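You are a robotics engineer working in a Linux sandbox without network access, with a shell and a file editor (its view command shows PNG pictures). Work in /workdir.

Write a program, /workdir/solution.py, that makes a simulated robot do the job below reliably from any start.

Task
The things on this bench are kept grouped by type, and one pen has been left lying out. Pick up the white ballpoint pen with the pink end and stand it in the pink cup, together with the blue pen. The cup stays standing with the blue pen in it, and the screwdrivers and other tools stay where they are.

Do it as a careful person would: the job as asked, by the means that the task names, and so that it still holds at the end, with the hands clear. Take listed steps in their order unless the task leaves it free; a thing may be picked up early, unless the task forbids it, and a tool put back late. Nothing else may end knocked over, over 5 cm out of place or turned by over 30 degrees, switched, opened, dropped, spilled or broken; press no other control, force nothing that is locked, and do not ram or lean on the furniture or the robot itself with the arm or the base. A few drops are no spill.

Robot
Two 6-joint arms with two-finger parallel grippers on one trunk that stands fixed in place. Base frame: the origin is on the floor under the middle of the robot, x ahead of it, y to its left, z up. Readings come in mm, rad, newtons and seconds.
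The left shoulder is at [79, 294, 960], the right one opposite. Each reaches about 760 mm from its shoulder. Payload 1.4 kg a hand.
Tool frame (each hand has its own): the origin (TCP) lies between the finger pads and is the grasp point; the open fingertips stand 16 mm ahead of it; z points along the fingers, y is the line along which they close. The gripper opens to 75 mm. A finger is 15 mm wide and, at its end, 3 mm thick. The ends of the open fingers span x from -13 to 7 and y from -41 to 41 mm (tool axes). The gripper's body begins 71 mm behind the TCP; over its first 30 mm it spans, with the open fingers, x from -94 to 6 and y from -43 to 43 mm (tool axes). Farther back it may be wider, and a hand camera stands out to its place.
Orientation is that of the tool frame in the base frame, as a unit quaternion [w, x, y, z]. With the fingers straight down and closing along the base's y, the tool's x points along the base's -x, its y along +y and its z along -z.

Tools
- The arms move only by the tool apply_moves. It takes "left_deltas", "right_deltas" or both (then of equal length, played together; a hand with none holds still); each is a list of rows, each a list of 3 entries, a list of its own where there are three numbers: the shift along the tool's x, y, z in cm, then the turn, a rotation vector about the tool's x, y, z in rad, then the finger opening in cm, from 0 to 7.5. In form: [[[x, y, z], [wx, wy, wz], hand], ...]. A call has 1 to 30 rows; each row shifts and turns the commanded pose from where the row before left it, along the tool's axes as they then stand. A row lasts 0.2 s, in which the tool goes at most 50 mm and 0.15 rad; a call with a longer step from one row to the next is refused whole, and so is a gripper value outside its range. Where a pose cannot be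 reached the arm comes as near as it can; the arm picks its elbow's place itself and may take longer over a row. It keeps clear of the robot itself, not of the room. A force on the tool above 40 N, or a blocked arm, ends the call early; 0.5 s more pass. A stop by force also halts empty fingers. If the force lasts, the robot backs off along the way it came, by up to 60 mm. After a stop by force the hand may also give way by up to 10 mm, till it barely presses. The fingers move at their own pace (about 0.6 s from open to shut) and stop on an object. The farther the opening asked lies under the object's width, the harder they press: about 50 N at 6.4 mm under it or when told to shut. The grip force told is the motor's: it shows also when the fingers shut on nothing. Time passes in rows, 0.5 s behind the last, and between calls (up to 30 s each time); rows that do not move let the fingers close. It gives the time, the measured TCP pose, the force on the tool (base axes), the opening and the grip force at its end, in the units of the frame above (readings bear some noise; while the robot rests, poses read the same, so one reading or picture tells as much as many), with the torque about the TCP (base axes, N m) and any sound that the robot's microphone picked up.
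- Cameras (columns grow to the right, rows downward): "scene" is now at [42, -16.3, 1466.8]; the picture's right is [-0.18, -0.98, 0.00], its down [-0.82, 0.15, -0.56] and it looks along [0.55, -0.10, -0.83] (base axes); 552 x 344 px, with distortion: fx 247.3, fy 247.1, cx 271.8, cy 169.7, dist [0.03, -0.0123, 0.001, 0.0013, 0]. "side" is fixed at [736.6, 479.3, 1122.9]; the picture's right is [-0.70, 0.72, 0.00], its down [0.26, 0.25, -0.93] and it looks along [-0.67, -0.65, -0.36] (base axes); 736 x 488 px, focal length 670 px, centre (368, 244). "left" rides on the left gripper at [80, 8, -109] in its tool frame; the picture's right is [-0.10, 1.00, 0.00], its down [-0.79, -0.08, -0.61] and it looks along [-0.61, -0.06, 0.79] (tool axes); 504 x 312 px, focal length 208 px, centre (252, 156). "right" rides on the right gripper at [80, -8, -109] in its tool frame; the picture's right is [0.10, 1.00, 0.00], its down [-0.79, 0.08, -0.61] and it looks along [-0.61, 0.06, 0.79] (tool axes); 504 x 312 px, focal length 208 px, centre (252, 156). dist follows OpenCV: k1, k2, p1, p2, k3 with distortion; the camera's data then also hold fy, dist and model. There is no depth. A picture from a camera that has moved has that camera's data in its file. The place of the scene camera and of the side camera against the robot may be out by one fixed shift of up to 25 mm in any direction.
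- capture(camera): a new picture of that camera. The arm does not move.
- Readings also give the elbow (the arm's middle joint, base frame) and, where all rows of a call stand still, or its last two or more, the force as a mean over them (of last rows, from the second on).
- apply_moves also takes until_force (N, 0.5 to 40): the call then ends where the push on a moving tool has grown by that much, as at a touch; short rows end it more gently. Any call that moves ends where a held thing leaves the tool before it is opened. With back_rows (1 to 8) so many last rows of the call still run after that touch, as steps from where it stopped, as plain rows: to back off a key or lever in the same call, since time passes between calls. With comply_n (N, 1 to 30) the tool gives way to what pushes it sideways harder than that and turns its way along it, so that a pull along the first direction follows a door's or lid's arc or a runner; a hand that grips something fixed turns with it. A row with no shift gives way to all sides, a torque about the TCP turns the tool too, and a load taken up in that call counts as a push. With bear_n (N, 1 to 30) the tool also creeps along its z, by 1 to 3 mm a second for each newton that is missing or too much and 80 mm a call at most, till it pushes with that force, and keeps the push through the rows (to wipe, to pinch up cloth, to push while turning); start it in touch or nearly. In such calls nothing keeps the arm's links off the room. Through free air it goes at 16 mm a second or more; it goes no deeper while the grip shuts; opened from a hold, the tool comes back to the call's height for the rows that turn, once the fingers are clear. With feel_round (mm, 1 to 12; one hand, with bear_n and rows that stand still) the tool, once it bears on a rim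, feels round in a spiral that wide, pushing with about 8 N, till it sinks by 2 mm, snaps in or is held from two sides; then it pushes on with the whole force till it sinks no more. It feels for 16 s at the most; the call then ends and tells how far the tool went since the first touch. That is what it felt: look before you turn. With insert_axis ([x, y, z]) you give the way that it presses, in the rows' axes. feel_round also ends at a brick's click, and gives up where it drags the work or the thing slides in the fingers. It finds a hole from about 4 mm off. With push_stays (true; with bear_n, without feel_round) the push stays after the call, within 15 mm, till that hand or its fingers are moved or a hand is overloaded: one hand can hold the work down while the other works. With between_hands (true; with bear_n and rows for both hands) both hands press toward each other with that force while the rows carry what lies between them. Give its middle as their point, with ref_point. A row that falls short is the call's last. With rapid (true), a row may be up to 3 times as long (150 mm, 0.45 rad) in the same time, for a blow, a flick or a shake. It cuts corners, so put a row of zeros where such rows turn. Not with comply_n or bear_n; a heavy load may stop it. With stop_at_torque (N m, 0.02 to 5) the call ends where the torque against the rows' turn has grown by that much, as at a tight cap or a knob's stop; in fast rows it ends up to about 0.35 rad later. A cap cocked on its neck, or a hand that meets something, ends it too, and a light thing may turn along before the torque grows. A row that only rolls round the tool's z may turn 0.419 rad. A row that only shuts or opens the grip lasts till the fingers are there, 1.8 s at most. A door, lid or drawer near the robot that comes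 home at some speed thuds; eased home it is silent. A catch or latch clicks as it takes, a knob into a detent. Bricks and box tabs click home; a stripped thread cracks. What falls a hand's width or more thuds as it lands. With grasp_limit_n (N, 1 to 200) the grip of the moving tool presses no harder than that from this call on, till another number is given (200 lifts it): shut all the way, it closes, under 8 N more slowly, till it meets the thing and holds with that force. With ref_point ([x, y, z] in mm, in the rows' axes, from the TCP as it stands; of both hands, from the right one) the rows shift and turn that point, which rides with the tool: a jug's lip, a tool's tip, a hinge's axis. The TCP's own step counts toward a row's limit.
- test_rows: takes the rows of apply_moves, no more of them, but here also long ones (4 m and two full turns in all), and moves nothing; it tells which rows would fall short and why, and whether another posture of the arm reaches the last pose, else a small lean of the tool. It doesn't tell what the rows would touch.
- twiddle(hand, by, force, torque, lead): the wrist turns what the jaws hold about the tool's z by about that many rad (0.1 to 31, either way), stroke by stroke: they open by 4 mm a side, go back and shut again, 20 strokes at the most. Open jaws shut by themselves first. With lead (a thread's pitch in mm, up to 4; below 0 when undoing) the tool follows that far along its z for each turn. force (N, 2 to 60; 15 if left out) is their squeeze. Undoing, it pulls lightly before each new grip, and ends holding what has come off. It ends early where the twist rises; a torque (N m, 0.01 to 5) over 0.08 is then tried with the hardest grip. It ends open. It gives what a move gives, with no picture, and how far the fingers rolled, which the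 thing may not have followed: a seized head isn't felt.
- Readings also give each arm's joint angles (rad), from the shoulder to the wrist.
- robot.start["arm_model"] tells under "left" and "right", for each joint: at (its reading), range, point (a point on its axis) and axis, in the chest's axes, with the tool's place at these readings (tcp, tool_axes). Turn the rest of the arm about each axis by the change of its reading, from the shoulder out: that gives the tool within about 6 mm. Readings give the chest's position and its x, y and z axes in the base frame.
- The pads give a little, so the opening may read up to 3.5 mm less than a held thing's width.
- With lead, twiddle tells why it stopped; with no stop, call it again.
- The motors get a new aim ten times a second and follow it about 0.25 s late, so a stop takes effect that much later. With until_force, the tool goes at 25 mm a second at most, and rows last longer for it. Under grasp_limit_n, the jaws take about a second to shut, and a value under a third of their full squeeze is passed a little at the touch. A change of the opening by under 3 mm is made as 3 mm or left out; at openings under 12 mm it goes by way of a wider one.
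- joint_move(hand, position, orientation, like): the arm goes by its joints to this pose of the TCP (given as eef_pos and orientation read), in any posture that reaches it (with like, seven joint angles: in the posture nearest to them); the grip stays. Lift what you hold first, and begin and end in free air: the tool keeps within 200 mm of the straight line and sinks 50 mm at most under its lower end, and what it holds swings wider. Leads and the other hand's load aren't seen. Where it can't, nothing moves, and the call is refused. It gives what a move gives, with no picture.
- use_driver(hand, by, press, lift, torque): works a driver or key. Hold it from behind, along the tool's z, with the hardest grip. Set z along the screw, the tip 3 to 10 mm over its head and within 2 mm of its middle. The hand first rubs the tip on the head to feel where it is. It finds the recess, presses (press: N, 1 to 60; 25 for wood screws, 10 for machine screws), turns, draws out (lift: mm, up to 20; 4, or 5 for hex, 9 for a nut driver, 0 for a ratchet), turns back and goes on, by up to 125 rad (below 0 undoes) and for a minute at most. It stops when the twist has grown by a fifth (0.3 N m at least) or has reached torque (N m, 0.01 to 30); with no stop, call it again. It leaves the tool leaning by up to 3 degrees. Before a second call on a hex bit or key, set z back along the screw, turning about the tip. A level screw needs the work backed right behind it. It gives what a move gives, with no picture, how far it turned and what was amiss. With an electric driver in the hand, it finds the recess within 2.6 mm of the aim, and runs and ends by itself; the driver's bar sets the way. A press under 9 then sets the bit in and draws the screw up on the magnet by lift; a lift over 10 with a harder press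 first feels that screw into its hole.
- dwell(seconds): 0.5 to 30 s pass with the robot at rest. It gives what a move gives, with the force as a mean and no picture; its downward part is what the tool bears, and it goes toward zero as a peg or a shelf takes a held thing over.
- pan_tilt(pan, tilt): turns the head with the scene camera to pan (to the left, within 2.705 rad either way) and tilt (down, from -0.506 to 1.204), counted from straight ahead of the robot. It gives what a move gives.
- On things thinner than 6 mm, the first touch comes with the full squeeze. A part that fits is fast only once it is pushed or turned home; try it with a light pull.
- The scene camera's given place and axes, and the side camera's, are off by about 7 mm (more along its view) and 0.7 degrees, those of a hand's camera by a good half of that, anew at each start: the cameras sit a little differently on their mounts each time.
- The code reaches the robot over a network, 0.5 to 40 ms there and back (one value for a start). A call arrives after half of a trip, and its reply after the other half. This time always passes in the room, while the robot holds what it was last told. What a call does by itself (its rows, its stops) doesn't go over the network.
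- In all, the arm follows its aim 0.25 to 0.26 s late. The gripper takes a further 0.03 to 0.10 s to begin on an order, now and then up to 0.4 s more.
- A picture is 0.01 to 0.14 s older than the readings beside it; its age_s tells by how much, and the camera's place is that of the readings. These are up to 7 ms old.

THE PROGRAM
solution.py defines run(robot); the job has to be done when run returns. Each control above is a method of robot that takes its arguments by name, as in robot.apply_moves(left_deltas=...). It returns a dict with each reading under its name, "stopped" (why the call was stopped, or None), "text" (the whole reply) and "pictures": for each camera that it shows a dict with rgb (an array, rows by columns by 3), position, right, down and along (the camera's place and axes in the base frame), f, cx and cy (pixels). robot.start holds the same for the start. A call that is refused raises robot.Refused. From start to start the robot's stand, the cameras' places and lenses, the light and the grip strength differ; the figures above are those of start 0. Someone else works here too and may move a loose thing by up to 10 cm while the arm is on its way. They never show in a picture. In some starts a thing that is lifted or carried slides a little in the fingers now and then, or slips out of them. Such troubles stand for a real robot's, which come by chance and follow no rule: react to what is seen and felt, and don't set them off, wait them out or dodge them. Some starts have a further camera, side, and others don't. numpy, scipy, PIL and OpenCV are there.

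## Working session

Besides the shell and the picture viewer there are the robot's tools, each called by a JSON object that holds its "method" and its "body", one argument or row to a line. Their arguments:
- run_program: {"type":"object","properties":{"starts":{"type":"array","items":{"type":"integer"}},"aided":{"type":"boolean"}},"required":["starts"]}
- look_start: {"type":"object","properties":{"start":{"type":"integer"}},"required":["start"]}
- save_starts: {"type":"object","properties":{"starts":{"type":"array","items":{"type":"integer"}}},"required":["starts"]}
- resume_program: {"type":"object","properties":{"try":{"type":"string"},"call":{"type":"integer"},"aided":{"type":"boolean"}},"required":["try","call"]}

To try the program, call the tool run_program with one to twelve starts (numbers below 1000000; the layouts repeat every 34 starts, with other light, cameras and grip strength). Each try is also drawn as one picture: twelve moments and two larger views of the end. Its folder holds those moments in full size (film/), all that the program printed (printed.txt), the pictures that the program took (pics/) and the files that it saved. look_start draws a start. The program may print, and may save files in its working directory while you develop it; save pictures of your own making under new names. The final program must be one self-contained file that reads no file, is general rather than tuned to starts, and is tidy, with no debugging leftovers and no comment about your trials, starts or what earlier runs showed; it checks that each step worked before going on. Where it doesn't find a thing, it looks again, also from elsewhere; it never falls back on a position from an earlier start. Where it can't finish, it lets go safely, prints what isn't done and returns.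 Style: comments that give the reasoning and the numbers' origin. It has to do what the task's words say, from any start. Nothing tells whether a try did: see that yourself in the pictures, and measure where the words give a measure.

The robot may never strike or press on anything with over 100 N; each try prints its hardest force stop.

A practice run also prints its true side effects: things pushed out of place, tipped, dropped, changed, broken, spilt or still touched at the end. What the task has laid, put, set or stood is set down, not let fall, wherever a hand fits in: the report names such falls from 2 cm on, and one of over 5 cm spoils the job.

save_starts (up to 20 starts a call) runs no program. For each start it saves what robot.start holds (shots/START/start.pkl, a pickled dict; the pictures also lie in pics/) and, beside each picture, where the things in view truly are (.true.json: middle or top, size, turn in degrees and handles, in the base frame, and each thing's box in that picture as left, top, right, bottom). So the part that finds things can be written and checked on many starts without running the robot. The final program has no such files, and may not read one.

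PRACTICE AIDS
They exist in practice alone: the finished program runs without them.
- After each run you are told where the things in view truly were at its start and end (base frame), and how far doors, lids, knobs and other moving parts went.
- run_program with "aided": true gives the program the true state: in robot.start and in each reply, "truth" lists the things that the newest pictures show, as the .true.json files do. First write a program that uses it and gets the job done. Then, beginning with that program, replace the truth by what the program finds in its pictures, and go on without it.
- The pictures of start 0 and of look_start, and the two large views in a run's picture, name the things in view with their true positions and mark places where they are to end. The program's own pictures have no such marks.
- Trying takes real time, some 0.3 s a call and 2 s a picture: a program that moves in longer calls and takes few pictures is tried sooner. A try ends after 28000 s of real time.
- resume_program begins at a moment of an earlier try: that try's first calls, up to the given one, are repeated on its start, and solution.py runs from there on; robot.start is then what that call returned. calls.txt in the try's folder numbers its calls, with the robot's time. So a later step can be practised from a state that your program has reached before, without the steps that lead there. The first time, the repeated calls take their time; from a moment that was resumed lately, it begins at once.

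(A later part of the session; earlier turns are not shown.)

{"method": "run_program", "body": {
  "starts": [5,6,12,14,15,16]
}}

```text
start 5: the program ran to its end; ended at 330 s after 366 calls; force stops 0; side effects: none; picture: runs/012_start5/film.png
truly, at the start (base frame, mm): ballpoint pen middle [301.0, -57.0, 768.0], turned -90.0 degrees; cup top [360.0, 100.0, 764.0], turned -90.0 degrees; gel pen middle [354.0, 113.0, 815.0], turned -96.0 degrees; near holder jaw middle [334.0, 200.0, 776.0], slid to 0.0 (shut -18.0, open 18.0); near clamp screw middle [286.0, 193.0, 772.0], turned to -0.0 degrees (shut -3240.0, open 3240.0); far holder jaw middle [403.0, 208.0, 776.0], slid to 0.0 (shut -18.0, open 18.0); board holder middle [367.0, 215.0, 770.0], turned -83.0 degrees; pen cup middle [360.0, 100.0, 790.0], turned -90.0 degrees; ribbon cable middle [339.0, -133.0, 774.0], turned -99.0 degrees; phone battery middle [344.0, -136.0, 773.0], turned -99.0 degrees; speaker module middle [282.0, -126.0, 771.0], turned -99.0 degrees; far clamp screw middle [452.0, 215.0, 772.0], turned to 0.0 degrees (shut -3240.0, open 3240.0); opened phone middle [351.0, -137.0, 772.0], turned -99.0 degrees; glue tube middle [503.0, -105.0, 867.0], turned -90.0 degrees; repair mat middle [351.0, -124.0, 761.0], turned -88.0 degrees; board cover middle [406.0, -146.0, 779.0], turned -99.0 degrees
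truly, at the end (base frame, mm): ballpoint pen middle [288.0, -64.0, 768.0], turned 90.0 degrees; cup top [360.0, 100.0, 764.0], turned -90.0 degrees; temperature down key middle [293.0, -373.0, 868.0], slid to -0.0 (shut 0.0, open 2.0); gel pen middle [354.0, 113.0, 815.0], turned -96.0 degrees; temperature up key middle [283.0, -394.0, 868.0], slid to -0.0 (shut 0.0, open 2.0); near clamp screw middle [286.0, 193.0, 772.0], turned to -0.0 degrees (shut -3240.0, open 3240.0); near holder jaw middle [334.0, 200.0, 776.0], slid to 0.0 (shut -18.0, open 18.0); leg of the blue tweezers middle [286.0, -242.0, 768.0], turned to -0.0 degrees (shut 0.0, open 4.0); tweezers middle [294.0, -237.0, 768.0], turned -123.0 degrees; air flow dial middle [284.0, -382.0, 834.0], turned to 120.0 degrees (shut 0.0, open 240.0); speaker module middle [281.0, -127.0, 771.0], turned -98.0 degrees; ribbon cable middle [338.0, -134.0, 774.0], turned -98.0 degrees; phone battery middle [343.0, -136.0, 773.0], turned -98.0 degrees; warm preset key middle [270.0, -424.0, 868.0], slid to -0.0 (shut 0.0, open 2.0); precision screwdriver middle [376.0, -231.0, 768.0], turned -90.0 degrees; board holder middle [367.0, 215.0, 770.0], turned -83.0 degrees
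truly, parts that move: near holder jaw slides from -18 (shut) to 18 (open) mm: 0 at the start, 0 to 0 on the way, 0 at the end; near clamp screw turns from -3240 (shut) to 3240 (open) degrees: -0 at the start, -0 to -0 on the way, -0 at the end; far holder jaw slides from -18 (shut) to 18 (open) mm: 0 at the start, 0 to 0 on the way, 0 at the end; far clamp screw turns from -3240 (shut) to 3240 (open) degrees: 0 at the start, 0 to 0 on the way, 0 at the end; temperature down key slides from 0 (shut) to 2 (open) mm: -0 at the start, -0 to -0 on the way, -0 at the end; temperature up key slides from 0 (shut) to 2 (open) mm: -0 at the start, -0 to -0 on the way, -0 at the end; leg of the blue tweezers turns from 0 (shut) to 4 (open) degrees: -0 at the start, -0 to -0 on the way, -0 at the end; air flow dial turns from 0 (shut) to 240 (open) degrees: 120 at the start, 120 to 120 on the way, 120 at the end
Setback: the pen's pink end was not seen in the hand.
Setback: the pen's pink end was not seen in the hand.
Setback: the pen's pink end was not seen in the hand.
Setback: the pen's pink end was not seen in the hand.
Setback: the pen's pink end was not seen in the hand.
Setback: the pen's pink end was not seen in the hand.
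Setback: the pen's pink end was not seen in the hand.
Setback: the pen is not where it was.
Setback: the pen is not where it was.
Setback: the pen is not where it was.
Not done: the white pen was not seen to stand in the cup.

start 6: the program ran to its end; ended at 71 s after 75 calls; force stops 0; side effects: none; picture: runs/012_start6/film.png
truly, at the start (base frame, mm): ballpoint pen middle [351.0, -107.0, 768.0], turned -90.0 degrees; cup top [410.0, 50.0, 764.0], turned -90.0 degrees; ribbon cable middle [389.0, -183.0, 774.0], turned -99.0 degrees; speaker module middle [332.0, -176.0, 771.0], turned -99.0 degrees; phone battery middle [394.0, -186.0, 773.0], turned -99.0 degrees; opened phone middle [401.0, -187.0, 772.0], turned -99.0 degrees; gel pen middle [404.0, 62.0, 815.0], turned -96.0 degrees; repair mat middle [401.0, -174.0, 761.0], turned -88.0 degrees; board cover middle [456.0, -196.0, 779.0], turned -99.0 degrees; volume key middle [408.0, -250.0, 764.0], turned -90.0 degrees; near clamp screw middle [336.0, 143.0, 772.0], turned to -0.0 degrees (shut -3240.0, open 3240.0); leg of the blue tweezers middle [336.0, -292.0, 768.0], turned to -0.0 degrees (shut 0.0, open 4.0); precision screwdriver middle [426.0, -281.0, 768.0], turned -90.0 degrees; phone back cover middle [461.0, -144.0, 767.0], turned -87.0 degrees; glue tube middle [553.0, -155.0, 867.0], turned -90.0 degrees; tweezers middle [344.0, -287.0, 768.0], turned -123.0 degrees
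truly, at the end (base frame, mm): ballpoint pen middle [393.0, 58.0, 826.0], turned 134.0 degrees; cup top [410.0, 50.0, 764.0], turned -90.0 degrees; speaker module middle [332.0, -176.0, 771.0], turned -99.0 degrees; near clamp screw middle [336.0, 143.0, 772.0], turned to -0.0 degrees (shut -3240.0, open 3240.0); ribbon cable middle [389.0, -183.0, 774.0], turned -99.0 degrees; leg of the blue tweezers middle [336.0, -292.0, 768.0], turned to -0.0 degrees (shut 0.0, open 4.0); phone battery middle [394.0, -186.0, 773.0], turned -99.0 degrees; temperature down key middle [343.0, -423.0, 868.0], slid to -0.0 (shut 0.0, open 2.0); tweezers middle [344.0, -287.0, 768.0], turned -123.0 degrees; near holder jaw middle [384.0, 150.0, 776.0], slid to 0.0 (shut -18.0, open 18.0); opened phone middle [401.0, -187.0, 772.0], turned -99.0 degrees; gel pen middle [405.0, 63.0, 814.0], turned -88.0 degrees; temperature up key middle [333.0, -445.0, 868.0], slid to -0.0 (shut 0.0, open 2.0); repair mat middle [401.0, -174.0, 761.0], turned -88.0 degrees; volume key middle [408.0, -250.0, 764.0], turned -90.0 degrees; air flow dial middle [333.0, -432.0, 834.0], turned to 120.0 degrees (shut 0.0, open 240.0)
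truly, parts that move: near clamp screw turns from -3240 (shut) to 3240 (open) degrees: -0 at the start, -0 to -0 on the way, -0 at the end; leg of the blue tweezers turns from 0 (shut) to 4 (open) degrees: -0 at the start, -0 to -0 on the way, -0 at the end; near holder jaw slides from -18 (shut) to 18 (open) mm: 0 at the start, 0 to 0 on the way, 0 at the end; far holder jaw slides from -18 (shut) to 18 (open) mm: 0 at the start, 0 to 0 on the way, 0 at the end; air flow dial turns from 0 (shut) to 240 (open) degrees: 120 at the start, 120 to 120 on the way, 120 at the end; far clamp screw turns from -3240 (shut) to 3240 (open) degrees: 0 at the start, 0 to 0 on the way, 0 at the end; temperature down key slides from 0 (shut) to 2 (open) mm: -0 at the start, -0 to -0 on the way, -0 at the end; temperature up key slides from 0 (shut) to 2 (open) mm: -0 at the start, -0 to -0 on the way, -0 at the end
Done: the white pen stands in the cup with the blue pen.

start 12: the program ran to its end; ended at 67 s after 70 calls; force stops 0; side effects: none; picture: runs/012_start12/film.png
truly, at the start (base frame, mm): ballpoint pen middle [351.0, -107.0, 768.0], turned -90.0 degrees; cup top [410.0, 50.0, 764.0], turned -90.0 degrees; gel pen middle [404.0, 62.0, 815.0], turned -96.0 degrees; near clamp screw middle [336.0, 143.0, 772.0], turned to -0.0 degrees (shut -3240.0, open 3240.0); near holder jaw middle [384.0, 150.0, 776.0], slid to 0.0 (shut -18.0, open 18.0); pen cup middle [410.0, 50.0, 790.0], turned -90.0 degrees; board holder middle [418.0, 165.0, 770.0], turned -83.0 degrees; far holder jaw middle [453.0, 158.0, 776.0], slid to 0.0 (shut -18.0, open 18.0); foam scrap middle [447.0, -2.0, 761.0], turned -90.0 degrees; speaker module middle [332.0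, -176.0, 771.0], turned -99.0 degrees; dropper cap middle [498.0, 7.0, 809.0], turned -90.0 degrees; wire offcut middle [481.0, 58.0, 761.0], turned -90.0 degrees; ribbon cable middle [389.0, -183.0, 774.0], turned -99.0 degrees; phone battery middle [394.0, -186.0, 773.0], turned -99.0 degrees; far clamp screw middle [502.0, 165.0, 772.0], turned to 0.0 degrees (shut -3240.0, open 3240.0); glue remover bottle middle [498.0, 7.0, 779.0], turned -90.0 degrees
truly, at the end (base frame, mm): ballpoint pen middle [390.0, 57.0, 826.0], turned -140.0 degrees; cup top [408.0, 49.0, 764.0], turned -91.0 degrees; speaker module middle [332.0, -176.0, 771.0], turned -99.0 degrees; near clamp screw middle [336.0, 143.0, 772.0], turned to -0.0 degrees (shut -3240.0, open 3240.0); ribbon cable middle [389.0, -184.0, 774.0], turned -99.0 degrees; leg of the blue tweezers middle [336.0, -292.0, 768.0], turned to -0.0 degrees (shut 0.0, open 4.0); temperature down key middle [343.0, -423.0, 868.0], slid to -0.0 (shut 0.0, open 2.0); phone battery middle [394.0, -186.0, 773.0], turned -99.0 degrees; near holder jaw middle [384.0, 150.0, 776.0], slid to 0.0 (shut -18.0, open 18.0); tweezers middle [344.0, -287.0, 768.0], turned -123.0 degrees; gel pen middle [403.0, 61.0, 814.0], turned -92.0 degrees; opened phone middle [401.0, -187.0, 772.0], turned -99.0 degrees; temperature up key middle [333.0, -445.0, 868.0], slid to -0.0 (shut 0.0, open 2.0); repair mat middle [401.0, -174.0, 761.0], turned -88.0 degrees; board holder middle [418.0, 165.0, 770.0], turned -83.0 degrees; air flow dial middle [333.0, -432.0, 834.0], turned to 120.0 degrees (shut 0.0, open 240.0)
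truly, parts that move: near clamp screw turns from -3240 (shut) to 3240 (open) degrees: -0 at the start, -0 to -0 on the way, -0 at the end; near holder jaw slides from -18 (shut) to 18 (open) mm: 0 at the start, 0 to 0 on the way, 0 at the end; far holder jaw slides from -18 (shut) to 18 (open) mm: 0 at the start, 0 to 0 on the way, 0 at the end; far clamp screw turns from -3240 (shut) to 3240 (open) degrees: 0 at the start, 0 to 0 on the way, 0 at the end; leg of the blue tweezers turns from 0 (shut) to 4 (open) degrees: -0 at the start, -0 to -0 on the way, -0 at the end; temperature down key slides from 0 (shut) to 2 (open) mm: -0 at the start, -0 to -0 on the way, -0 at the end; temperature up key slides from 0 (shut) to 2 (open) mm: -0 at the start, -0 to -0 on the way, -0 at the end; air flow dial turns from 0 (shut) to 240 (open) degrees: 120 at the start, 120 to 120 on the way, 120 at the end
Done: the white pen stands in the cup with the blue pen.

start 14: the program ran to its end; ended at 61 s after 62 calls; force stops 0; side effects: none; picture: runs/012_start14/film.png
truly, at the start (base frame, mm): ballpoint pen middle [301.0, -57.0, 768.0], turned -90.0 degrees; cup top [360.0, 100.0, 764.0], turned -90.0 degrees; gel pen middle [354.0, 113.0, 815.0], turned -96.0 degrees; near holder jaw middle [334.0, 200.0, 776.0], slid to 0.0 (shut -18.0, open 18.0); far holder jaw middle [403.0, 208.0, 776.0], slid to 0.0 (shut -18.0, open 18.0); near clamp screw middle [286.0, 193.0, 772.0], turned to -0.0 degrees (shut -3240.0, open 3240.0); pen cup middle [360.0, 100.0, 790.0], turned -90.0 degrees; board holder middle [368.0, 215.0, 770.0], turned -83.0 degrees; far clamp screw middle [452.0, 215.0, 772.0], turned to 0.0 degrees (shut -3240.0,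 open 3240.0); speaker module middle [282.0, -126.0, 771.0], turned -99.0 degrees; dropper cap middle [448.0, 57.0, 809.0], turned -90.0 degrees; ribbon cable middle [339.0, -133.0, 774.0], turned -99.0 degrees; phone battery middle [344.0, -136.0, 773.0], turned -99.0 degrees; sim adapter box middle [482.0, 277.0, 776.0], turned -74.0 degrees; opened phone middle [351.0, -137.0, 772.0], turned -99.0 degrees; glue remover bottle middle [448.0, 57.0, 779.0], turned -90.0 degrees
truly, at the end (base frame, mm): ballpoint pen middle [342.0, 108.0, 826.0], turned 129.0 degrees; cup top [360.0, 100.0, 764.0], turned -90.0 degrees; temperature down key middle [293.0, -373.0, 868.0], slid to -0.0 (shut 0.0, open 2.0); gel pen middle [354.0, 113.0, 815.0], turned -97.0 degrees; temperature up key middle [283.0, -395.0, 868.0], slid to -0.0 (shut 0.0, open 2.0); near clamp screw middle [286.0, 193.0, 772.0], turned to -0.0 degrees (shut -3240.0, open 3240.0); leg of the blue tweezers middle [286.0, -242.0, 768.0], turned to -0.0 degrees (shut 0.0, open 4.0); near holder jaw middle [334.0, 200.0, 776.0], slid to 0.0 (shut -18.0, open 18.0); tweezers middle [294.0, -237.0, 768.0], turned -123.0 degrees; air flow dial middle [283.0, -382.0, 834.0], turned to 120.0 degrees (shut 0.0, open 240.0); speaker module middle [282.0, -126.0, 771.0], turned -99.0 degrees; ribbon cable middle [339.0, -133.0, 774.0], turned -99.0 degrees; phone battery middle [344.0, -136.0, 773.0], turned -99.0 degrees; warm preset key middle [270.0, -424.0, 868.0], slid to -0.0 (shut 0.0, open 2.0); precision screwdriver middle [376.0, -231.0, 768.0], turned -90.0 degrees; opened phone middle [351.0, -137.0, 772.0], turned -99.0 degrees
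truly, parts that move: near holder jaw slides from -18 (shut) to 18 (open) mm: 0 at the start, 0 to 0 on the way, 0 at the end; far holder jaw slides from -18 (shut) to 18 (open) mm: 0 at the start, 0 to 0 on the way, 0 at the end; near clamp screw turns from -3240 (shut) to 3240 (open) degrees: -0 at the start, -0 to -0 on the way, -0 at the end; far clamp screw turns from -3240 (shut) to 3240 (open) degrees: 0 at the start, 0 to 0 on the way, 0 at the end; leg of the blue tweezers turns from 0 (shut) to 4 (open) degrees: -0 at the start, -0 to -0 on the way, -0 at the end; air flow dial turns from 0 (shut) to 240 (open) degrees: 120 at the start, 120 to 120 on the way, 120 at the end; pump dish slides from 0 (shut) to 7 (open) mm: -0 at the start, -0 to -0 on the way, -0 at the end; temperature down key slides from 0 (shut) to 2 (open) mm: -0 at the start, -0 to -0 on the way, -0 at the end
Done: the white pen stands in the cup with the blue pen.

start 15: the program ran to its end; ended at 80 s after 80 calls; force stops 0; side effects: none; picture: runs/012_start15/film.png
truly, at the start (base frame, mm): ballpoint pen middle [301.0, -57.0, 768.0], turned -90.0 degrees; cup top [360.0, 100.0, 764.0], turned -90.0 degrees; gel pen middle [354.0, 113.0, 815.0], turned -96.0 degrees; ribbon cable middle [339.0, -133.0, 774.0], turned -99.0 degrees; pen cup middle [360.0, 100.0, 790.0], turned -90.0 degrees; phone battery middle [344.0, -136.0, 773.0], turned -99.0 degrees; speaker module middle [282.0, -126.0, 771.0], turned -99.0 degrees; opened phone middle [351.0, -137.0, 772.0], turned -99.0 degrees; near holder jaw middle [334.0, 200.0, 776.0], slid to 0.0 (shut -18.0, open 18.0); near clamp screw middle [286.0, 193.0, 772.0], turned to -0.0 degrees (shut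 -3240.0, open 3240.0); repair mat middle [351.0, -124.0, 761.0], turned -88.0 degrees; board cover middle [406.0, -146.0, 779.0], turned -99.0 degrees; board holder middle [368.0, 215.0, 770.0], turned -83.0 degrees; leg of the blue tweezers middle [286.0, -242.0, 768.0], turned to -0.0 degrees (shut 0.0, open 4.0); far holder jaw middle [403.0, 208.0, 776.0], slid to 0.0 (shut -18.0, open 18.0); precision screwdriver middle [376.0, -231.0, 768.0], turned -90.0 degrees
truly, at the end (base frame, mm): ballpoint pen middle [343.0, 114.0, 826.0], turned 132.0 degrees; cup top [360.0, 105.0, 764.0], turned -87.0 degrees; temperature down key middle [293.0, -373.0, 868.0], slid to -0.0 (shut 0.0, open 2.0); gel pen middle [355.0, 118.0, 814.0], turned -86.0 degrees; temperature up key middle [283.0, -395.0, 868.0], slid to -0.0 (shut 0.0, open 2.0); near clamp screw middle [286.0, 193.0, 772.0], turned to -0.0 degrees (shut -3240.0, open 3240.0); near holder jaw middle [334.0, 200.0, 776.0], slid to 0.0 (shut -18.0, open 18.0); leg of the blue tweezers middle [286.0, -242.0, 768.0], turned to -0.0 degrees (shut 0.0, open 4.0); air flow dial middle [283.0, -382.0, 834.0], turned to 120.0 degrees (shut 0.0, open 240.0); tweezers middle [294.0, -237.0, 768.0], turned -123.0 degrees; speaker module middle [282.0, -126.0, 771.0], turned -99.0 degrees; ribbon cable middle [339.0, -134.0, 774.0], turned -99.0 degrees; warm preset key middle [270.0, -424.0, 868.0], slid to -0.0 (shut 0.0, open 2.0); phone battery middle [344.0, -136.0, 773.0], turned -99.0 degrees; precision screwdriver middle [376.0, -231.0, 768.0], turned -90.0 degrees; opened phone middle [351.0, -137.0, 772.0], turned -99.0 degrees
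truly, parts that move: near holder jaw slides from -18 (shut) to 18 (open) mm: 0 at the start, 0 to 0 on the way, 0 at the end; near clamp screw turns from -3240 (shut) to 3240 (open) degrees: -0 at the start, -0 to -0 on the way, -0 at the end; leg of the blue tweezers turns from 0 (shut) to 4 (open) degrees: -0 at the start, -0 to -0 on the way, -0 at the end; far holder jaw slides from -18 (shut) to 18 (open) mm: 0 at the start, 0 to 0 on the way, 0 at the end; temperature down key slides from 0 (shut) to 2 (open) mm: -0 at the start, -0 to -0 on the way, -0 at the end; air flow dial turns from 0 (shut) to 240 (open) degrees: 120 at the start, 120 to 120 on the way, 120 at the end; far clamp screw turns from -3240 (shut) to 3240 (open) degrees: 0 at the start, 0 to 0 on the way, 0 at the end; pump dish slides from 0 (shut) to 7 (open) mm: -0 at the start, -0 to -0 on the way, -0 at the end
Setback: the pen slid in the fingers.
Done: the white pen stands in the cup with the blue pen.

start 16: the program ran to its end; ended at 64 s after 68 calls; force stops 0; side effects: none; picture: runs/012_start16/film.png
truly, at the start (base frame, mm): ballpoint pen middle [301.0, -57.0, 768.0], turned -90.0 degrees; cup top [360.0, 100.0, 764.0], turned -90.0 degrees; ribbon cable middle [339.0, -133.0, 774.0], turned -99.0 degrees; speaker module middle [282.0, -126.0, 771.0], turned -99.0 degrees; phone battery middle [344.0, -136.0, 773.0], turned -99.0 degrees; opened phone middle [351.0, -137.0, 772.0], turned -99.0 degrees; gel pen middle [354.0, 113.0, 815.0], turned -96.0 degrees; repair mat middle [351.0, -124.0, 761.0], turned -88.0 degrees; board cover middle [406.0, -146.0, 779.0], turned -99.0 degrees; volume key middle [358.0, -200.0, 764.0], turned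 -90.0 degrees; near clamp screw middle [286.0, 193.0, 772.0], turned to -0.0 degrees (shut -3240.0, open 3240.0); leg of the blue tweezers middle [286.0, -242.0, 768.0], turned to -0.0 degrees (shut 0.0, open 4.0); near holder jaw middle [334.0, 200.0, 776.0], slid to 0.0 (shut -18.0, open 18.0); precision screwdriver middle [376.0, -231.0, 768.0], turned -90.0 degrees; glue tube middle [503.0, -105.0, 867.0], turned -90.0 degrees; phone back cover middle [412.0, -94.0, 767.0], turned -87.0 degrees
truly, at the end (base frame, mm): ballpoint pen middle [343.0, 114.0, 826.0], turned 180.0 degrees; cup top [360.0, 103.0, 764.0], turned -89.0 degrees; temperature down key middle [293.0, -373.0, 868.0], slid to -0.0 (shut 0.0, open 2.0); gel pen middle [356.0, 117.0, 815.0], turned -85.0 degrees; near clamp screw middle [286.0, 193.0, 772.0], turned to -0.0 degrees (shut -3240.0, open 3240.0); near holder jaw middle [334.0, 200.0, 776.0], slid to 0.0 (shut -18.0, open 18.0); temperature up key middle [283.0, -395.0, 868.0], slid to -0.0 (shut 0.0, open 2.0); leg of the blue tweezers middle [286.0, -242.0, 768.0], turned to -0.0 degrees (shut 0.0, open 4.0); tweezers middle [294.0, -237.0, 768.0], turned -123.0 degrees; air flow dial middle [283.0, -382.0, 834.0], turned to 120.0 degrees (shut 0.0, open 240.0); speaker module middle [282.0, -126.0, 771.0], turned -99.0 degrees; ribbon cable middle [339.0, -133.0, 774.0], turned -99.0 degrees; phone battery middle [344.0, -136.0, 773.0], turned -99.0 degrees; board holder middle [368.0, 215.0, 770.0], turned -83.0 degrees; pen cup middle [360.0, 103.0, 790.0], turned -89.0 degrees; precision screwdriver middle [376.0, -231.0, 768.0], turned -90.0 degrees
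truly, parts that move: near clamp screw turns from -3240 (shut) to 3240 (open) degrees: -0 at the start, -0 to -0 on the way, -0 at the end; leg of the blue tweezers turns from 0 (shut) to 4 (open) degrees: -0 at the start, -0 to -0 on the way, -0 at the end; near holder jaw slides from -18 (shut) to 18 (open) mm: 0 at the start, 0 to 0 on the way, 0 at the end; temperature down key slides from 0 (shut) to 2 (open) mm: -0 at the start, -0 to -0 on the way, -0 at the end; temperature up key slides from 0 (shut) to 2 (open) mm: -0 at the start, -0 to -0 on the way, -0 at the end; far holder jaw slides from -18 (shut) to 18 (open) mm: 0 at the start, 0 to 0 on the way, 0 at the end; air flow dial turns from 0 (shut) to 240 (open) degrees: 120 at the start, 120 to 120 on the way, 120 at the end; far clamp screw turns from -3240 (shut) to 3240 (open) degrees: 0 at the start, 0 to 0 on the way, 0 at the end
Done: the white pen stands in the cup with the blue pen.
```

```bash
cd /workdir; ls; wc -l src/*; cat src/a_vision.py
```

```text
dev.py
kin.py
mk.sh
mont.py
pics
pnp.py
raw.py
runs
shots
show.py
solution.py
src
src_v1
start0
summ.py
t1.py
t10.py
t2.py
t3.py
t4.py
t5.py
t6.py
t7.py
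t8.py
t9.py
tl.sh
tr.py
v
  446 src/a_vision.py
  459 src/b_job.py
   69 src/z_dev.py
  974 total
"""Stand the white ballpoint pen in the pink cup."""
from collections import namedtuple

import cv2
import numpy as np
from scipy.spatial.transform import Rotation

# All lengths are mm.
BENCH_Z = 760.0
PEN_LENGTH = 140.0
PEN_RADIUS = 4.6
PINK_RADIUS = 4.9
PINK_LENGTH = 33.8
BARREL_END = 127.0
LYING_Z = BENCH_Z + 8
CUP_HEIGHT = 60.0
CUP_DEPTH = 56.0
RIM_RADIUS = 25.8
MOUTH_RADIUS = 22.6
FOOT_RADIUS = 19.9
UP = np.array([0.0, 0.0, 1.0])

Pen = namedtuple("Pen", "end axis")     # middle of the pink end; unit vector from there to the tip
Cup = namedtuple("Cup", "rim axis")     # middle of the rim; unit vector out of the mouth
Edge = namedtuple("Edge", "points inside tone")


def unit(v):
    return v / (np.linalg.norm(v, axis=-1, keepdims=True) + 1e-12)


def turn(axis, degrees):
    return Rotation.from_rotvec(unit(np.asarray(axis, float)) * np.radians(degrees)).as_matrix()


def heading(degrees):
    return turn(UP, degrees)[:, 0]


def line(a, b, count):
    return np.linspace(a, b, count)


def within_work_area(point):
    return 170 < point[0] < 600 and abs(point[1]) < 450


# ---------------------------------------------------------------- pictures

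class View:
    """One picture with its camera, white-balanced on the bench top."""

    # The step in each tone that counts as a clear edge, with the bench's white as 1.
    CLEAR_STEP = {"magenta": 0.07, "rose": 0.04, "white": 0.10, "dark": 0.10, "teal": 0.07}

    def __init__(self, picture, cast=None):
        u, _, vt = np.linalg.svd(np.column_stack([picture[k] for k in ("right", "down", "along")]))
        self.axes = u @ vt
        self.origin = np.array(picture["position"], float)
        self.focal = picture["f"]
        self.centre = np.array([picture["cx"], picture["cy"]]) - 0.5    # pixel middles are whole
        rgb = cv2.GaussianBlur(picture["rgb"].astype(np.float32), (0, 0), 0.6)
        self.height, self.width = rgb.shape[:2]
        # The white bench fills the brightest fifth of any picture taken here.
        darkest = rgb.min(axis=2)
        low, high = np.percentile(darkest, [82, 96])
        white = np.median(rgb[(darkest >= low) & (darkest <= high)], axis=0)
        self.cast = white / white.mean() if cast is None else cast
        r, g, b = cv2.split((rgb / (self.cast * white.mean())).astype(np.float32))
        # Tones are linear in the colours, so blur does not shift their edges.
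        self.tones = {"magenta": (r + b) / 2 - g, "rose": r - g, "white": r,
                      "dark": -(r + g + b) / 3, "teal": g - r}
        # Colour ratios do not change with shade; 0.04 keeps grain in black parts out of them.
        self.redness = np.log((r + 0.04) / (g + 0.04))
        self.blueness = np.log((b + 0.04) / (g + 0.04))
        # The pen's end has about as much blue as red; red wire on a blue ground is darker in green.
        self.pink = ((self.redness > 0.3) & (self.blueness > 0.22) & (np.abs(self.redness - self.blueness) < 0.45)
                     & (self.tones["magenta"] > 0.04)).astype(np.float32)

    def pixel(self, points):
        p = (points - self.origin) @ self.axes
        return self.centre + self.focal * p[..., :2] / np.maximum(p[..., 2:], 1.0)

    def ray(self, pixel):
        return unit(self.axes @ np.append((pixel - self.centre) / self.focal, 1.0))

    def on_level(self, pixel, z):
        ray = self.ray(pixel)
        return self.origin + ray * (z - self.origin[2]) / min(ray[2], -0.05)

    def shows(self, pixels):
        return np.all((pixels > 2) & (pixels < [self.width - 3, self.height - 3]), axis=-1)

    @staticmethod
    def sample(image, pixels):
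        grid = pixels.astype(np.float32).reshape(len(pixels), -1, 2)
        values = cv2.remap(image, grid, None, cv2.INTER_LINEAR, borderMode=cv2.BORDER_REPLICATE)
        return values.reshape(pixels.shape[:-1])

    def trace(self, edge):
        """Pixels of a model's edge and their outward normals."""
        pixels = self.pixel(edge.points)
        normals = unit(np.gradient(pixels, axis=0)[:, ::-1] * [1, -1])
        outward = np.sum(normals * (pixels - self.pixel(edge.inside)))
        return pixels, normals * np.sign(outward)

    def find_edge(self, pixels, normals, tone, reach):
        """How far out along each normal the tone drops, and how clearly (0 to 1)."""
        offsets = np.arange(-reach - 1, reach + 1.01, 0.25)
        profile = self.sample(self.tones[tone], pixels[:, None] + offsets[:, None] * normals[:, None])
        drop = profile[:, :-8] - profile[:, 8:]      # over 2 px
        if tone == "white":                         # the barrel may be darker than the bench
            drop = np.maximum(drop, -0.7 * drop)
        offsets = offsets[4:-4]
        best = np.argmax(drop * np.exp(-0.5 * (offsets / (1.5 * reach)) ** 2), axis=1)
        peak = drop[np.arange(len(drop)), best]
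        near = np.abs(offsets - offsets[best, None]) <= 1.5
        top = np.maximum(drop - 0.7 * peak[:, None], 0) * near + 1e-9 * near
        clarity = np.clip(peak / self.CLEAR_STEP[tone] - 0.25, 0, 1)
        return top @ offsets / top.sum(axis=1), clarity * self.shows(pixels)

    def agreement(self, edges, reach=1.5):
        """For each tone, the share of the model's edges that the picture confirms."""
        found = {}
        for edge in edges:
            shift, clarity = self.find_edge(*self.trace(edge), edge.tone, reach + 1)
            found.setdefault(edge.tone, []).append(clarity * (np.abs(shift) < reach))
        return {tone: np.concatenate(parts).mean() for tone, parts in found.items()}

    def fit(self, outline, spread, reaches=(6, 4, 3, 2, 2)):
        """Parameters x that lay outline(x) on the picture's edges; x is expected within 0 +- spread."""
        tones = sorted({edge.tone for edge in outline(np.zeros(len(spread)))})
        # Blur and shading move all edges of one tone alike, by a third of a pixel or so.
        # One more parameter a tone takes that up, or it would pass for a change of distance.
        spread = np.append(spread, [0.8 if tone in ("magenta", "white") else 0.3 for tone in tones])
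        count = len(spread) - len(tones)
        x = np.zeros(len(spread))
        for reach in reaches:
            edges = outline(x[:count])
            traces = [self.trace(edge) for edge in edges]
            finds = [self.find_edge(*t, edge.tone, reach) for t, edge in zip(traces, edges)]
            pixels, normals = (np.concatenate(part) for part in zip(*traces))
            shift, clarity = (np.concatenate(part) for part in zip(*finds))
            slopes = np.zeros((len(pixels), len(x)))
            for i in range(count):
                nudged = x[:count] + 0.01 * spread[i] * np.eye(count)[i]
                moved = self.pixel(np.concatenate([edge.points for edge in outline(nudged)]))
                slopes[:, i] = np.sum((moved - pixels) * normals, axis=1) / (0.01 * spread[i])
            which = np.concatenate([[tones.index(edge.tone)] * len(edge.points) for edge in edges])
            slopes[np.arange(len(pixels)), count + which] = 1
            target = shift + slopes[:, :count] @ x[:count]
            for scale in (reach / 2, reach / 3, reach / 4):     # shed outliers by degrees
                weight = clarity / (1 + ((slopes @ x - target) / scale) ** 2) / 0.7 ** 2
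                normal = slopes.T @ (weight[:, None] * slopes) + np.diag(spread ** -2.0)
                x = np.linalg.solve(normal, slopes.T @ (weight * target))
        return x[:count]

    def patches(self, mask, min_area):
        """Pixels of each connected patch of the mask, the largest first."""
        count, labels, stats, _ = cv2.connectedComponentsWithStats(mask.astype(np.uint8))
        order = 1 + np.argsort(-stats[1:count, cv2.CC_STAT_AREA])
        return [np.argwhere(labels == i)[:, ::-1].astype(float)
                for i in order[:6] if stats[i, cv2.CC_STAT_AREA] >= min_area]


# ---------------------------------------------------------------- the pen

def pen_outline(pen, eye, shown=BARREL_END):
    toward = eye - pen.end
    front = unit(toward - pen.axis * (toward @ pen.axis))
    side = np.cross(pen.axis, front)

    def at(length):
        return pen.end + pen.axis * length

    def arc(length, radius, facing):
        angle = np.linspace(-0.9, 0.9, 7)[:, None]
        return at(length) + radius * (facing * np.cos(angle) * front + np.sin(angle) * side)

    # Where the flat end faces the camera, its far half makes the outline.
    end_facing = -1 if toward @ pen.axis < 0 else 1
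    edges = [Edge(arc(0, PINK_RADIUS, end_facing), at(PINK_LENGTH), "magenta"),
             Edge(arc(PINK_LENGTH, PINK_RADIUS, 1), at(0), "magenta")]
    if shown == BARREL_END:
        edges.append(Edge(arc(BARREL_END, PEN_RADIUS, 1), at(PINK_LENGTH), "white"))
    for sign in (-1, 1):
        edges.append(Edge(line(at(3), at(PINK_LENGTH - 3), 10) + sign * PINK_RADIUS * side,
                          at(PINK_LENGTH / 2), "magenta"))
        edges.append(Edge(line(at(PINK_LENGTH + 4), at(shown - 4), 20) + sign * PEN_RADIUS * side,
                          at(PEN_LENGTH / 2), "white"))
    return edges


def fit_pen(view, guess, frame, shift_spread, turn_spread, pivot=PEN_LENGTH / 2, shown=BARREL_END):
    """Refine a guess. The spreads (mm, degrees) hold along the frame's axes, pivot mm from the pink end."""
    anchor = guess.end + guess.axis * pivot

    def posed(x):
        axis = Rotation.from_rotvec(frame @ x[3:], degrees=True).apply(guess.axis)
        return Pen(anchor + frame @ x[:3] - axis * pivot, axis)

    return posed(view.fit(lambda x: pen_outline(posed(x), view.origin, shown),
                          np.append(shift_spread, turn_spread)))


def pen_score(view, pen, reach=1.5, shown=BARREL_END):
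    """0 to 1: the outline is there, and what it holds is pink at one end and white along the rest."""
    found = view.agreement(pen_outline(pen, view.origin, shown), reach)
    cap = view.pixel(pen.end + np.linspace(3, PINK_LENGTH - 6, 8)[:, None] * pen.axis)
    barrel = view.pixel(pen.end + np.linspace(PINK_LENGTH + 5, shown - 5, 20)[:, None] * pen.axis)
    pink = view.sample(view.pink, cap)
    white = (view.sample(view.tones["white"], barrel) > 0.12) & (np.abs(view.sample(view.redness, barrel)) < 0.25)
    return found["magenta"] * (0.3 + 0.7 * found["white"]) * min(1, pink.mean() / 0.8) * min(1, white.mean() / 0.7)


def find_pen(view, place, axes, refine):
    """The best pen whose pink part is at place(pixel) of a pink patch, and its score."""
    best, best_score = None, 0.0
    for patch in view.patches(view.pink > 0, 8):
        middle = place(patch.mean(axis=0))
        guesses = [Pen(middle - axis * PINK_LENGTH / 2, axis) for axis in axes]
        guesses.sort(key=lambda pen: -pen_score(view, pen, reach=3))
        for guess in guesses[:3]:
            pen = refine(guess)
            score = pen_score(view, pen)
            if score > best_score:
                best, best_score = pen, score
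    return best, best_score


def find_lying_pen(view):
    pen, score = find_pen(view, lambda pixel: view.on_level(pixel, LYING_Z),
                          [heading(a) for a in range(0, 360, 4)],
                          lambda guess: fit_pen(view, guess, np.eye(3), [15, 15, 10], [3, 3, 8]))
    return pen if score > 0.45 and within_work_area(pen.end) else None


def along_pen(view, ends, axes, lengths, offsets):
    """Pixels on the near side of many pens at once: [pen, length from the pink end, offset to the side]."""
    ends, axes = (np.reshape(v, (-1, 1, 1, 3)) for v in (ends, axes))
    side = unit(np.cross(axes, view.origin - ends))
    front = np.cross(side, axes) * PEN_RADIUS * 0.85
    return view.pixel(ends + front + axes * np.reshape(lengths, (-1, 1, 1)) + side * np.reshape(offsets, (-1, 1)))


def pink_part_scores(view, ends, axes, first=2):
    """Up to 1 for pens that are pink from first to PINK_LENGTH, and neither beyond nor beside it.

    Goes by the colour alone, so it holds in the deep shade of a hand, where edges fade.
    """
    def pink(start, stop, offsets):
        return view.sample(view.pink, along_pen(view, ends, axes, np.linspace(start, stop, 12), offsets)).mean(axis=(1, 2))

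    # The clip runs on along the barrel, but covers only a third of its width.
    return (pink(first, PINK_LENGTH, [-3, 0, 3]) - pink(first, PINK_LENGTH, [-8, 8]) / 2
            - pink(PINK_LENGTH, 2 * PINK_LENGTH - first, [-3, -1, 1, 3]) / 2)


def find_offered_pen(view, expected, frame):
    """The pen in the other hand, or None; frame is the looking hand's.

    One picture does not tell its distance, so that is kept as expected. It may have swivelled about x.
    """
    middle = expected.end + expected.axis * PINK_LENGTH / 2
    places = [view.origin + view.ray(patch.mean(axis=0)) * np.linalg.norm(middle - view.origin)
              for patch in view.patches(view.pink > 0, 40)]
    axes = [turn(frame[:, 0], a) @ expected.axis for a in range(-30, 31, 3)]
    pens = [Pen(place + frame[:, 1] * aside - axis * back, axis)
            for place in places if np.linalg.norm(place - middle) < 70
            for axis in axes for aside in range(-3, 4) for back in np.arange(10, 32, 1.5)]
    if not pens:
        return None
    scores = pink_part_scores(view, *zip(*pens))
    # Several guesses fit about as well; their mean is steadier than the best of them.
    end, axis = np.mean([pen for pen, score in zip(pens, scores) if score > scores.max() - 0.03], axis=0)
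    return Pen(end, unit(axis)) if scores.max() > 0.5 else None


def find_slide(view, pen):
    """How much farther along the held pen its pink part ends than supposed, or None."""
    slides = np.arange(-25, 30, 0.5)
    scores = pink_part_scores(view, pen.end + slides[:, None] * pen.axis, pen.axis, first=PINK_LENGTH - 9)
    return slides[scores > scores.max() - 0.03].mean() if scores.max() > 0.4 else None


def find_held_pen(view, supposed):
    """The pen that the looking hand holds lengthwise, seen against the blue mat; None if it is not.

    It lies in the plane between the pads, which the camera sees nearly edge-on, so the picture gives just
    two bearings: where the pink part ends and where the barrel ends. The first point is kept on the supposed
    line, as it is next to the pads; the second is the barrel's length away from it.
    """
    collar = supposed.end + supposed.axis * PINK_LENGTH
    across = np.cross(supposed.axis, collar - view.origin)
    axes = np.array([turn(across, a) @ supposed.axis for a in np.arange(-25, 25.1, 0.5)])
    ends = collar - axes * PINK_LENGTH
    blue = np.clip(view.blueness - view.redness, 0, 0.8) / 0.8

    def blueness(start, stop):
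        return view.sample(blue, along_pen(view, ends, axes, np.linspace(start, stop, 12), [-2, 0, 2])).mean(axis=(1, 2))

    scores = blueness(BARREL_END + 3, BARREL_END + 23) - blueness(BARREL_END - 17, BARREL_END + 3) - blueness(70, 110)
    best = np.argmax(scores)
    return Pen(ends[best], axes[best]) if scores[best] > 0.3 else None


# ---------------------------------------------------------------- the cup

def cup_outline(cup, eye):
    toward = eye - cup.rim
    front = unit(toward - cup.axis * (toward @ cup.axis))
    side = np.cross(cup.axis, front)
    # The tapered wall faces the camera within +-half of its bearing.
    taper = (RIM_RADIUS - FOOT_RADIUS) / CUP_HEIGHT
    half = np.arccos(np.clip((RIM_RADIUS + taper * toward @ cup.axis) / (toward @ front + 1e-6), -1, 0.99))

    def circle(radius, depth, first, last, count):
        angle = np.linspace(first, last, count)[:, None]
        return cup.rim - cup.axis * depth + radius * (np.cos(angle) * front + np.sin(angle) * side)

    middle = cup.rim - cup.axis * CUP_HEIGHT / 2
    top = circle(RIM_RADIUS, 0, half, 2 * np.pi - half, 30)
    foot = circle(FOOT_RADIUS, CUP_HEIGHT - 2, -half, half, 12)
    # The inside is grey, so the near lip makes an edge as well.
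    lip = circle(MOUTH_RADIUS, 0, -half, half, 12)
    return [Edge(top, cup.rim, "rose"), Edge(foot, middle, "rose"), Edge(lip, foot[6], "rose"),
            Edge(line(top[0], foot[-1], 12)[1:-1], middle, "rose"),
            Edge(line(top[-1], foot[0], 12)[1:-1], middle, "rose")]


def fit_cup(view, guess):
    def posed(x):
        return Cup(guess.rim + x[:3], Rotation.from_rotvec([*x[3:], 0], degrees=True).apply(guess.axis))

    return posed(view.fit(lambda x: cup_outline(posed(x), view.origin), np.array([15, 15, 10, 3, 3.0])))


def find_cup(view, last_seen=None):
    rose = ((view.redness > 0.17) & (view.redness < 0.8) & (view.blueness > -0.08) & (view.blueness < 0.3)
            & (view.tones["rose"] > 0.04)).astype(np.float32)

    def score(cup, reach=1.5):
        edges = cup_outline(cup, view.origin)
        wall = view.pixel(line(edges[2].points, edges[1].points, 6)[1:-1])
        return view.agreement(edges, reach)["rose"] * min(1, view.sample(rose, wall).mean() / 0.6)

    cups = [fit_cup(view, last_seen)] if last_seen else []
    for patch in view.patches(rose, 40):
        middle = view.on_level((patch.min(axis=0) + patch.max(axis=0)) / 2, BENCH_Z + CUP_HEIGHT * 0.6)
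        if within_work_area(middle):
            guesses = [Cup(middle + [dx, dy, CUP_HEIGHT * 0.4], UP) for dx in range(-18, 19, 6) for dy in range(-18, 19, 6)]
            cups.append(fit_cup(view, max(guesses, key=lambda cup: score(cup, 3))))
    return max((cup for cup in cups if score(cup) > 0.5), key=score, default=None)


def find_blue_pen(view, cup):
    """The level direction in which the blue pen leans out of the cup, or None."""
    teal = ((view.redness < -0.5) & (view.blueness > 0.03) & (view.blueness < 0.45)).astype(np.float32)
    best, best_score = None, 0.3
    for bearing in range(0, 360, 6):
        lean = heading(bearing)
        # It rests on the rim and leans by up to 27 degrees; its cap reaches 50 mm beyond the rim.
        for tilt in (15, 21, 27):
            axis = cup.axis * np.cos(np.radians(tilt)) + lean * np.sin(np.radians(tilt))
            cap = cup.rim + lean * (MOUTH_RADIUS - 6) + np.linspace(0, 46, 12)[:, None] * axis
            side = unit(np.cross(axis, cap[6] - view.origin))
            on, left, right = (view.sample(teal, view.pixel(cap + side * s)).mean() for s in (0, -9, 9))
            score = on - (left + right) / 2
            if score > best_score:
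                best, best_score = lean, score
    return best


def find_standing_pen(view, cup):
    """The white pen standing in the cup, or None."""
    floor = cup.rim - cup.axis * CUP_DEPTH
    best, best_score = None, 0.3
    for patch in view.patches(view.pink > 0, 20):
        # Upright or leaning, the middle of the pink part is 110 to 123 mm above the floor.
        cap = view.on_level(patch.mean(axis=0), floor[2] + 115)
        for foot in [floor] + [floor + 12 * heading(a) for a in range(0, 360, 45)]:
            axis = unit(foot - cap)
            pen = fit_pen(view, Pen(cap - axis * PINK_LENGTH / 2, axis), np.eye(3), [5, 5, 5], [3, 3, 3],
                          PINK_LENGTH / 2, shown=70)
            at_rim = pen.end + pen.axis * ((cup.rim - pen.end) @ cup.axis) / (pen.axis @ cup.axis)
            score = pen_score(view, pen, shown=70)
            if np.linalg.norm(at_rim - cup.rim) < RIM_RADIUS and score > best_score:
                best, best_score = pen, score
    return best


# ---------------------------------------------------------------- the fingers

def finger_thickness(back):
    return np.interp(back, np.arange(-15, 46, 10), [2.2, 4.3, 6.0, 8.1, 12.5, 16.6, 20.8])


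def finger_far_edge(back):
    return np.interp(back, np.arange(-15, 26, 10), [-3.0, -13.0, -21.2, -27.3, -33.6])


def finger_outline(position, frame, opening):
    """Both fingers as their own camera sees them."""
    outer, inner = np.linspace(-14, 44, 24), np.linspace(-15, 24, 20)
    edges = []
    for sign in (-1, 1):
        curves = [np.column_stack([np.full(24, 5), opening / 2 + finger_thickness(outer), -outer]),
                  np.column_stack([finger_far_edge(inner), np.full(20, opening / 2), -inner]),
                  line([4, opening / 2 + 0.6, 15.1], [4, opening / 2 + 1.8, 15.1], 3)]
        inside = position + frame @ [0, sign * (opening / 2 + 3), -20]
        edges += [Edge(position + (curve * [1, sign, 1]) @ frame.T, inside, "dark") for curve in curves]
    return edges


def find_mount_error(view, position, frame, opening):
    """How far the camera sits from its stated place (tool axes), told by where it sees the fingers."""
    def outline(x):
        return finger_outline(position - frame @ x, frame, opening)

    x = view.fit(outline, np.array([4, 3, 5.0]), reaches=(10, 9, 7, 4, 3, 2))
    return x if view.agreement(outline(x))["dark"] > 0.5 else None


def finger_grey(view, position, frame):
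    """Where the picture has the colour of the looking hand's own fingers."""
    own = view.pixel(position + np.array([[5, y, z] for y in (-9, 9) for z in range(-44, -23, 4)]) @ frame.T)
    red, blue, dark = (np.median(view.sample(image, own)) for image in (view.redness, view.blueness, view.tones["dark"]))
    return (np.abs(view.redness - red) < 0.08) & (np.abs(view.blueness - blue) < 0.1) & (view.tones["dark"] > 1.9 * dark)


def find_other_finger(view, grey, grey_before, position, frame, opening):
    """How far the other hand stands off its supposed pose, in its own axes, or None.

    The nearer of its fingers is seen flat-on, as a grey wedge that was not there before.
    """
    evidence = np.where(grey, ~grey_before, -1.0).astype(np.float32)
    y = np.sign((view.origin - position) @ frame[:, 1]) * (opening / 2 + 1.5)
    x, z = (grid.ravel() for grid in np.mgrid[-36:14:1.5, -12:24:1.5])
    inside = (x < 5) & (z < 15.5) & (x > finger_far_edge(-z))
    points = np.column_stack([x, np.full(len(x), y), z])
    offsets = np.array([[dx, 0, dz] for dx in range(-30, 31) for dz in range(-30, 31)], float)
    pixels = view.pixel(position + (offsets[:, None] + points) @ frame.T)
    seen = view.sample(evidence, pixels) * view.shows(pixels)
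    # Grey counts for the wedge and against its surroundings; other colours count against the wedge.
    scores = seen[:, inside].sum(axis=1) - np.maximum(seen[:, ~inside], 0).sum(axis=1)
    return offsets[np.argmax(scores)] if scores.max() > 35 else None
```

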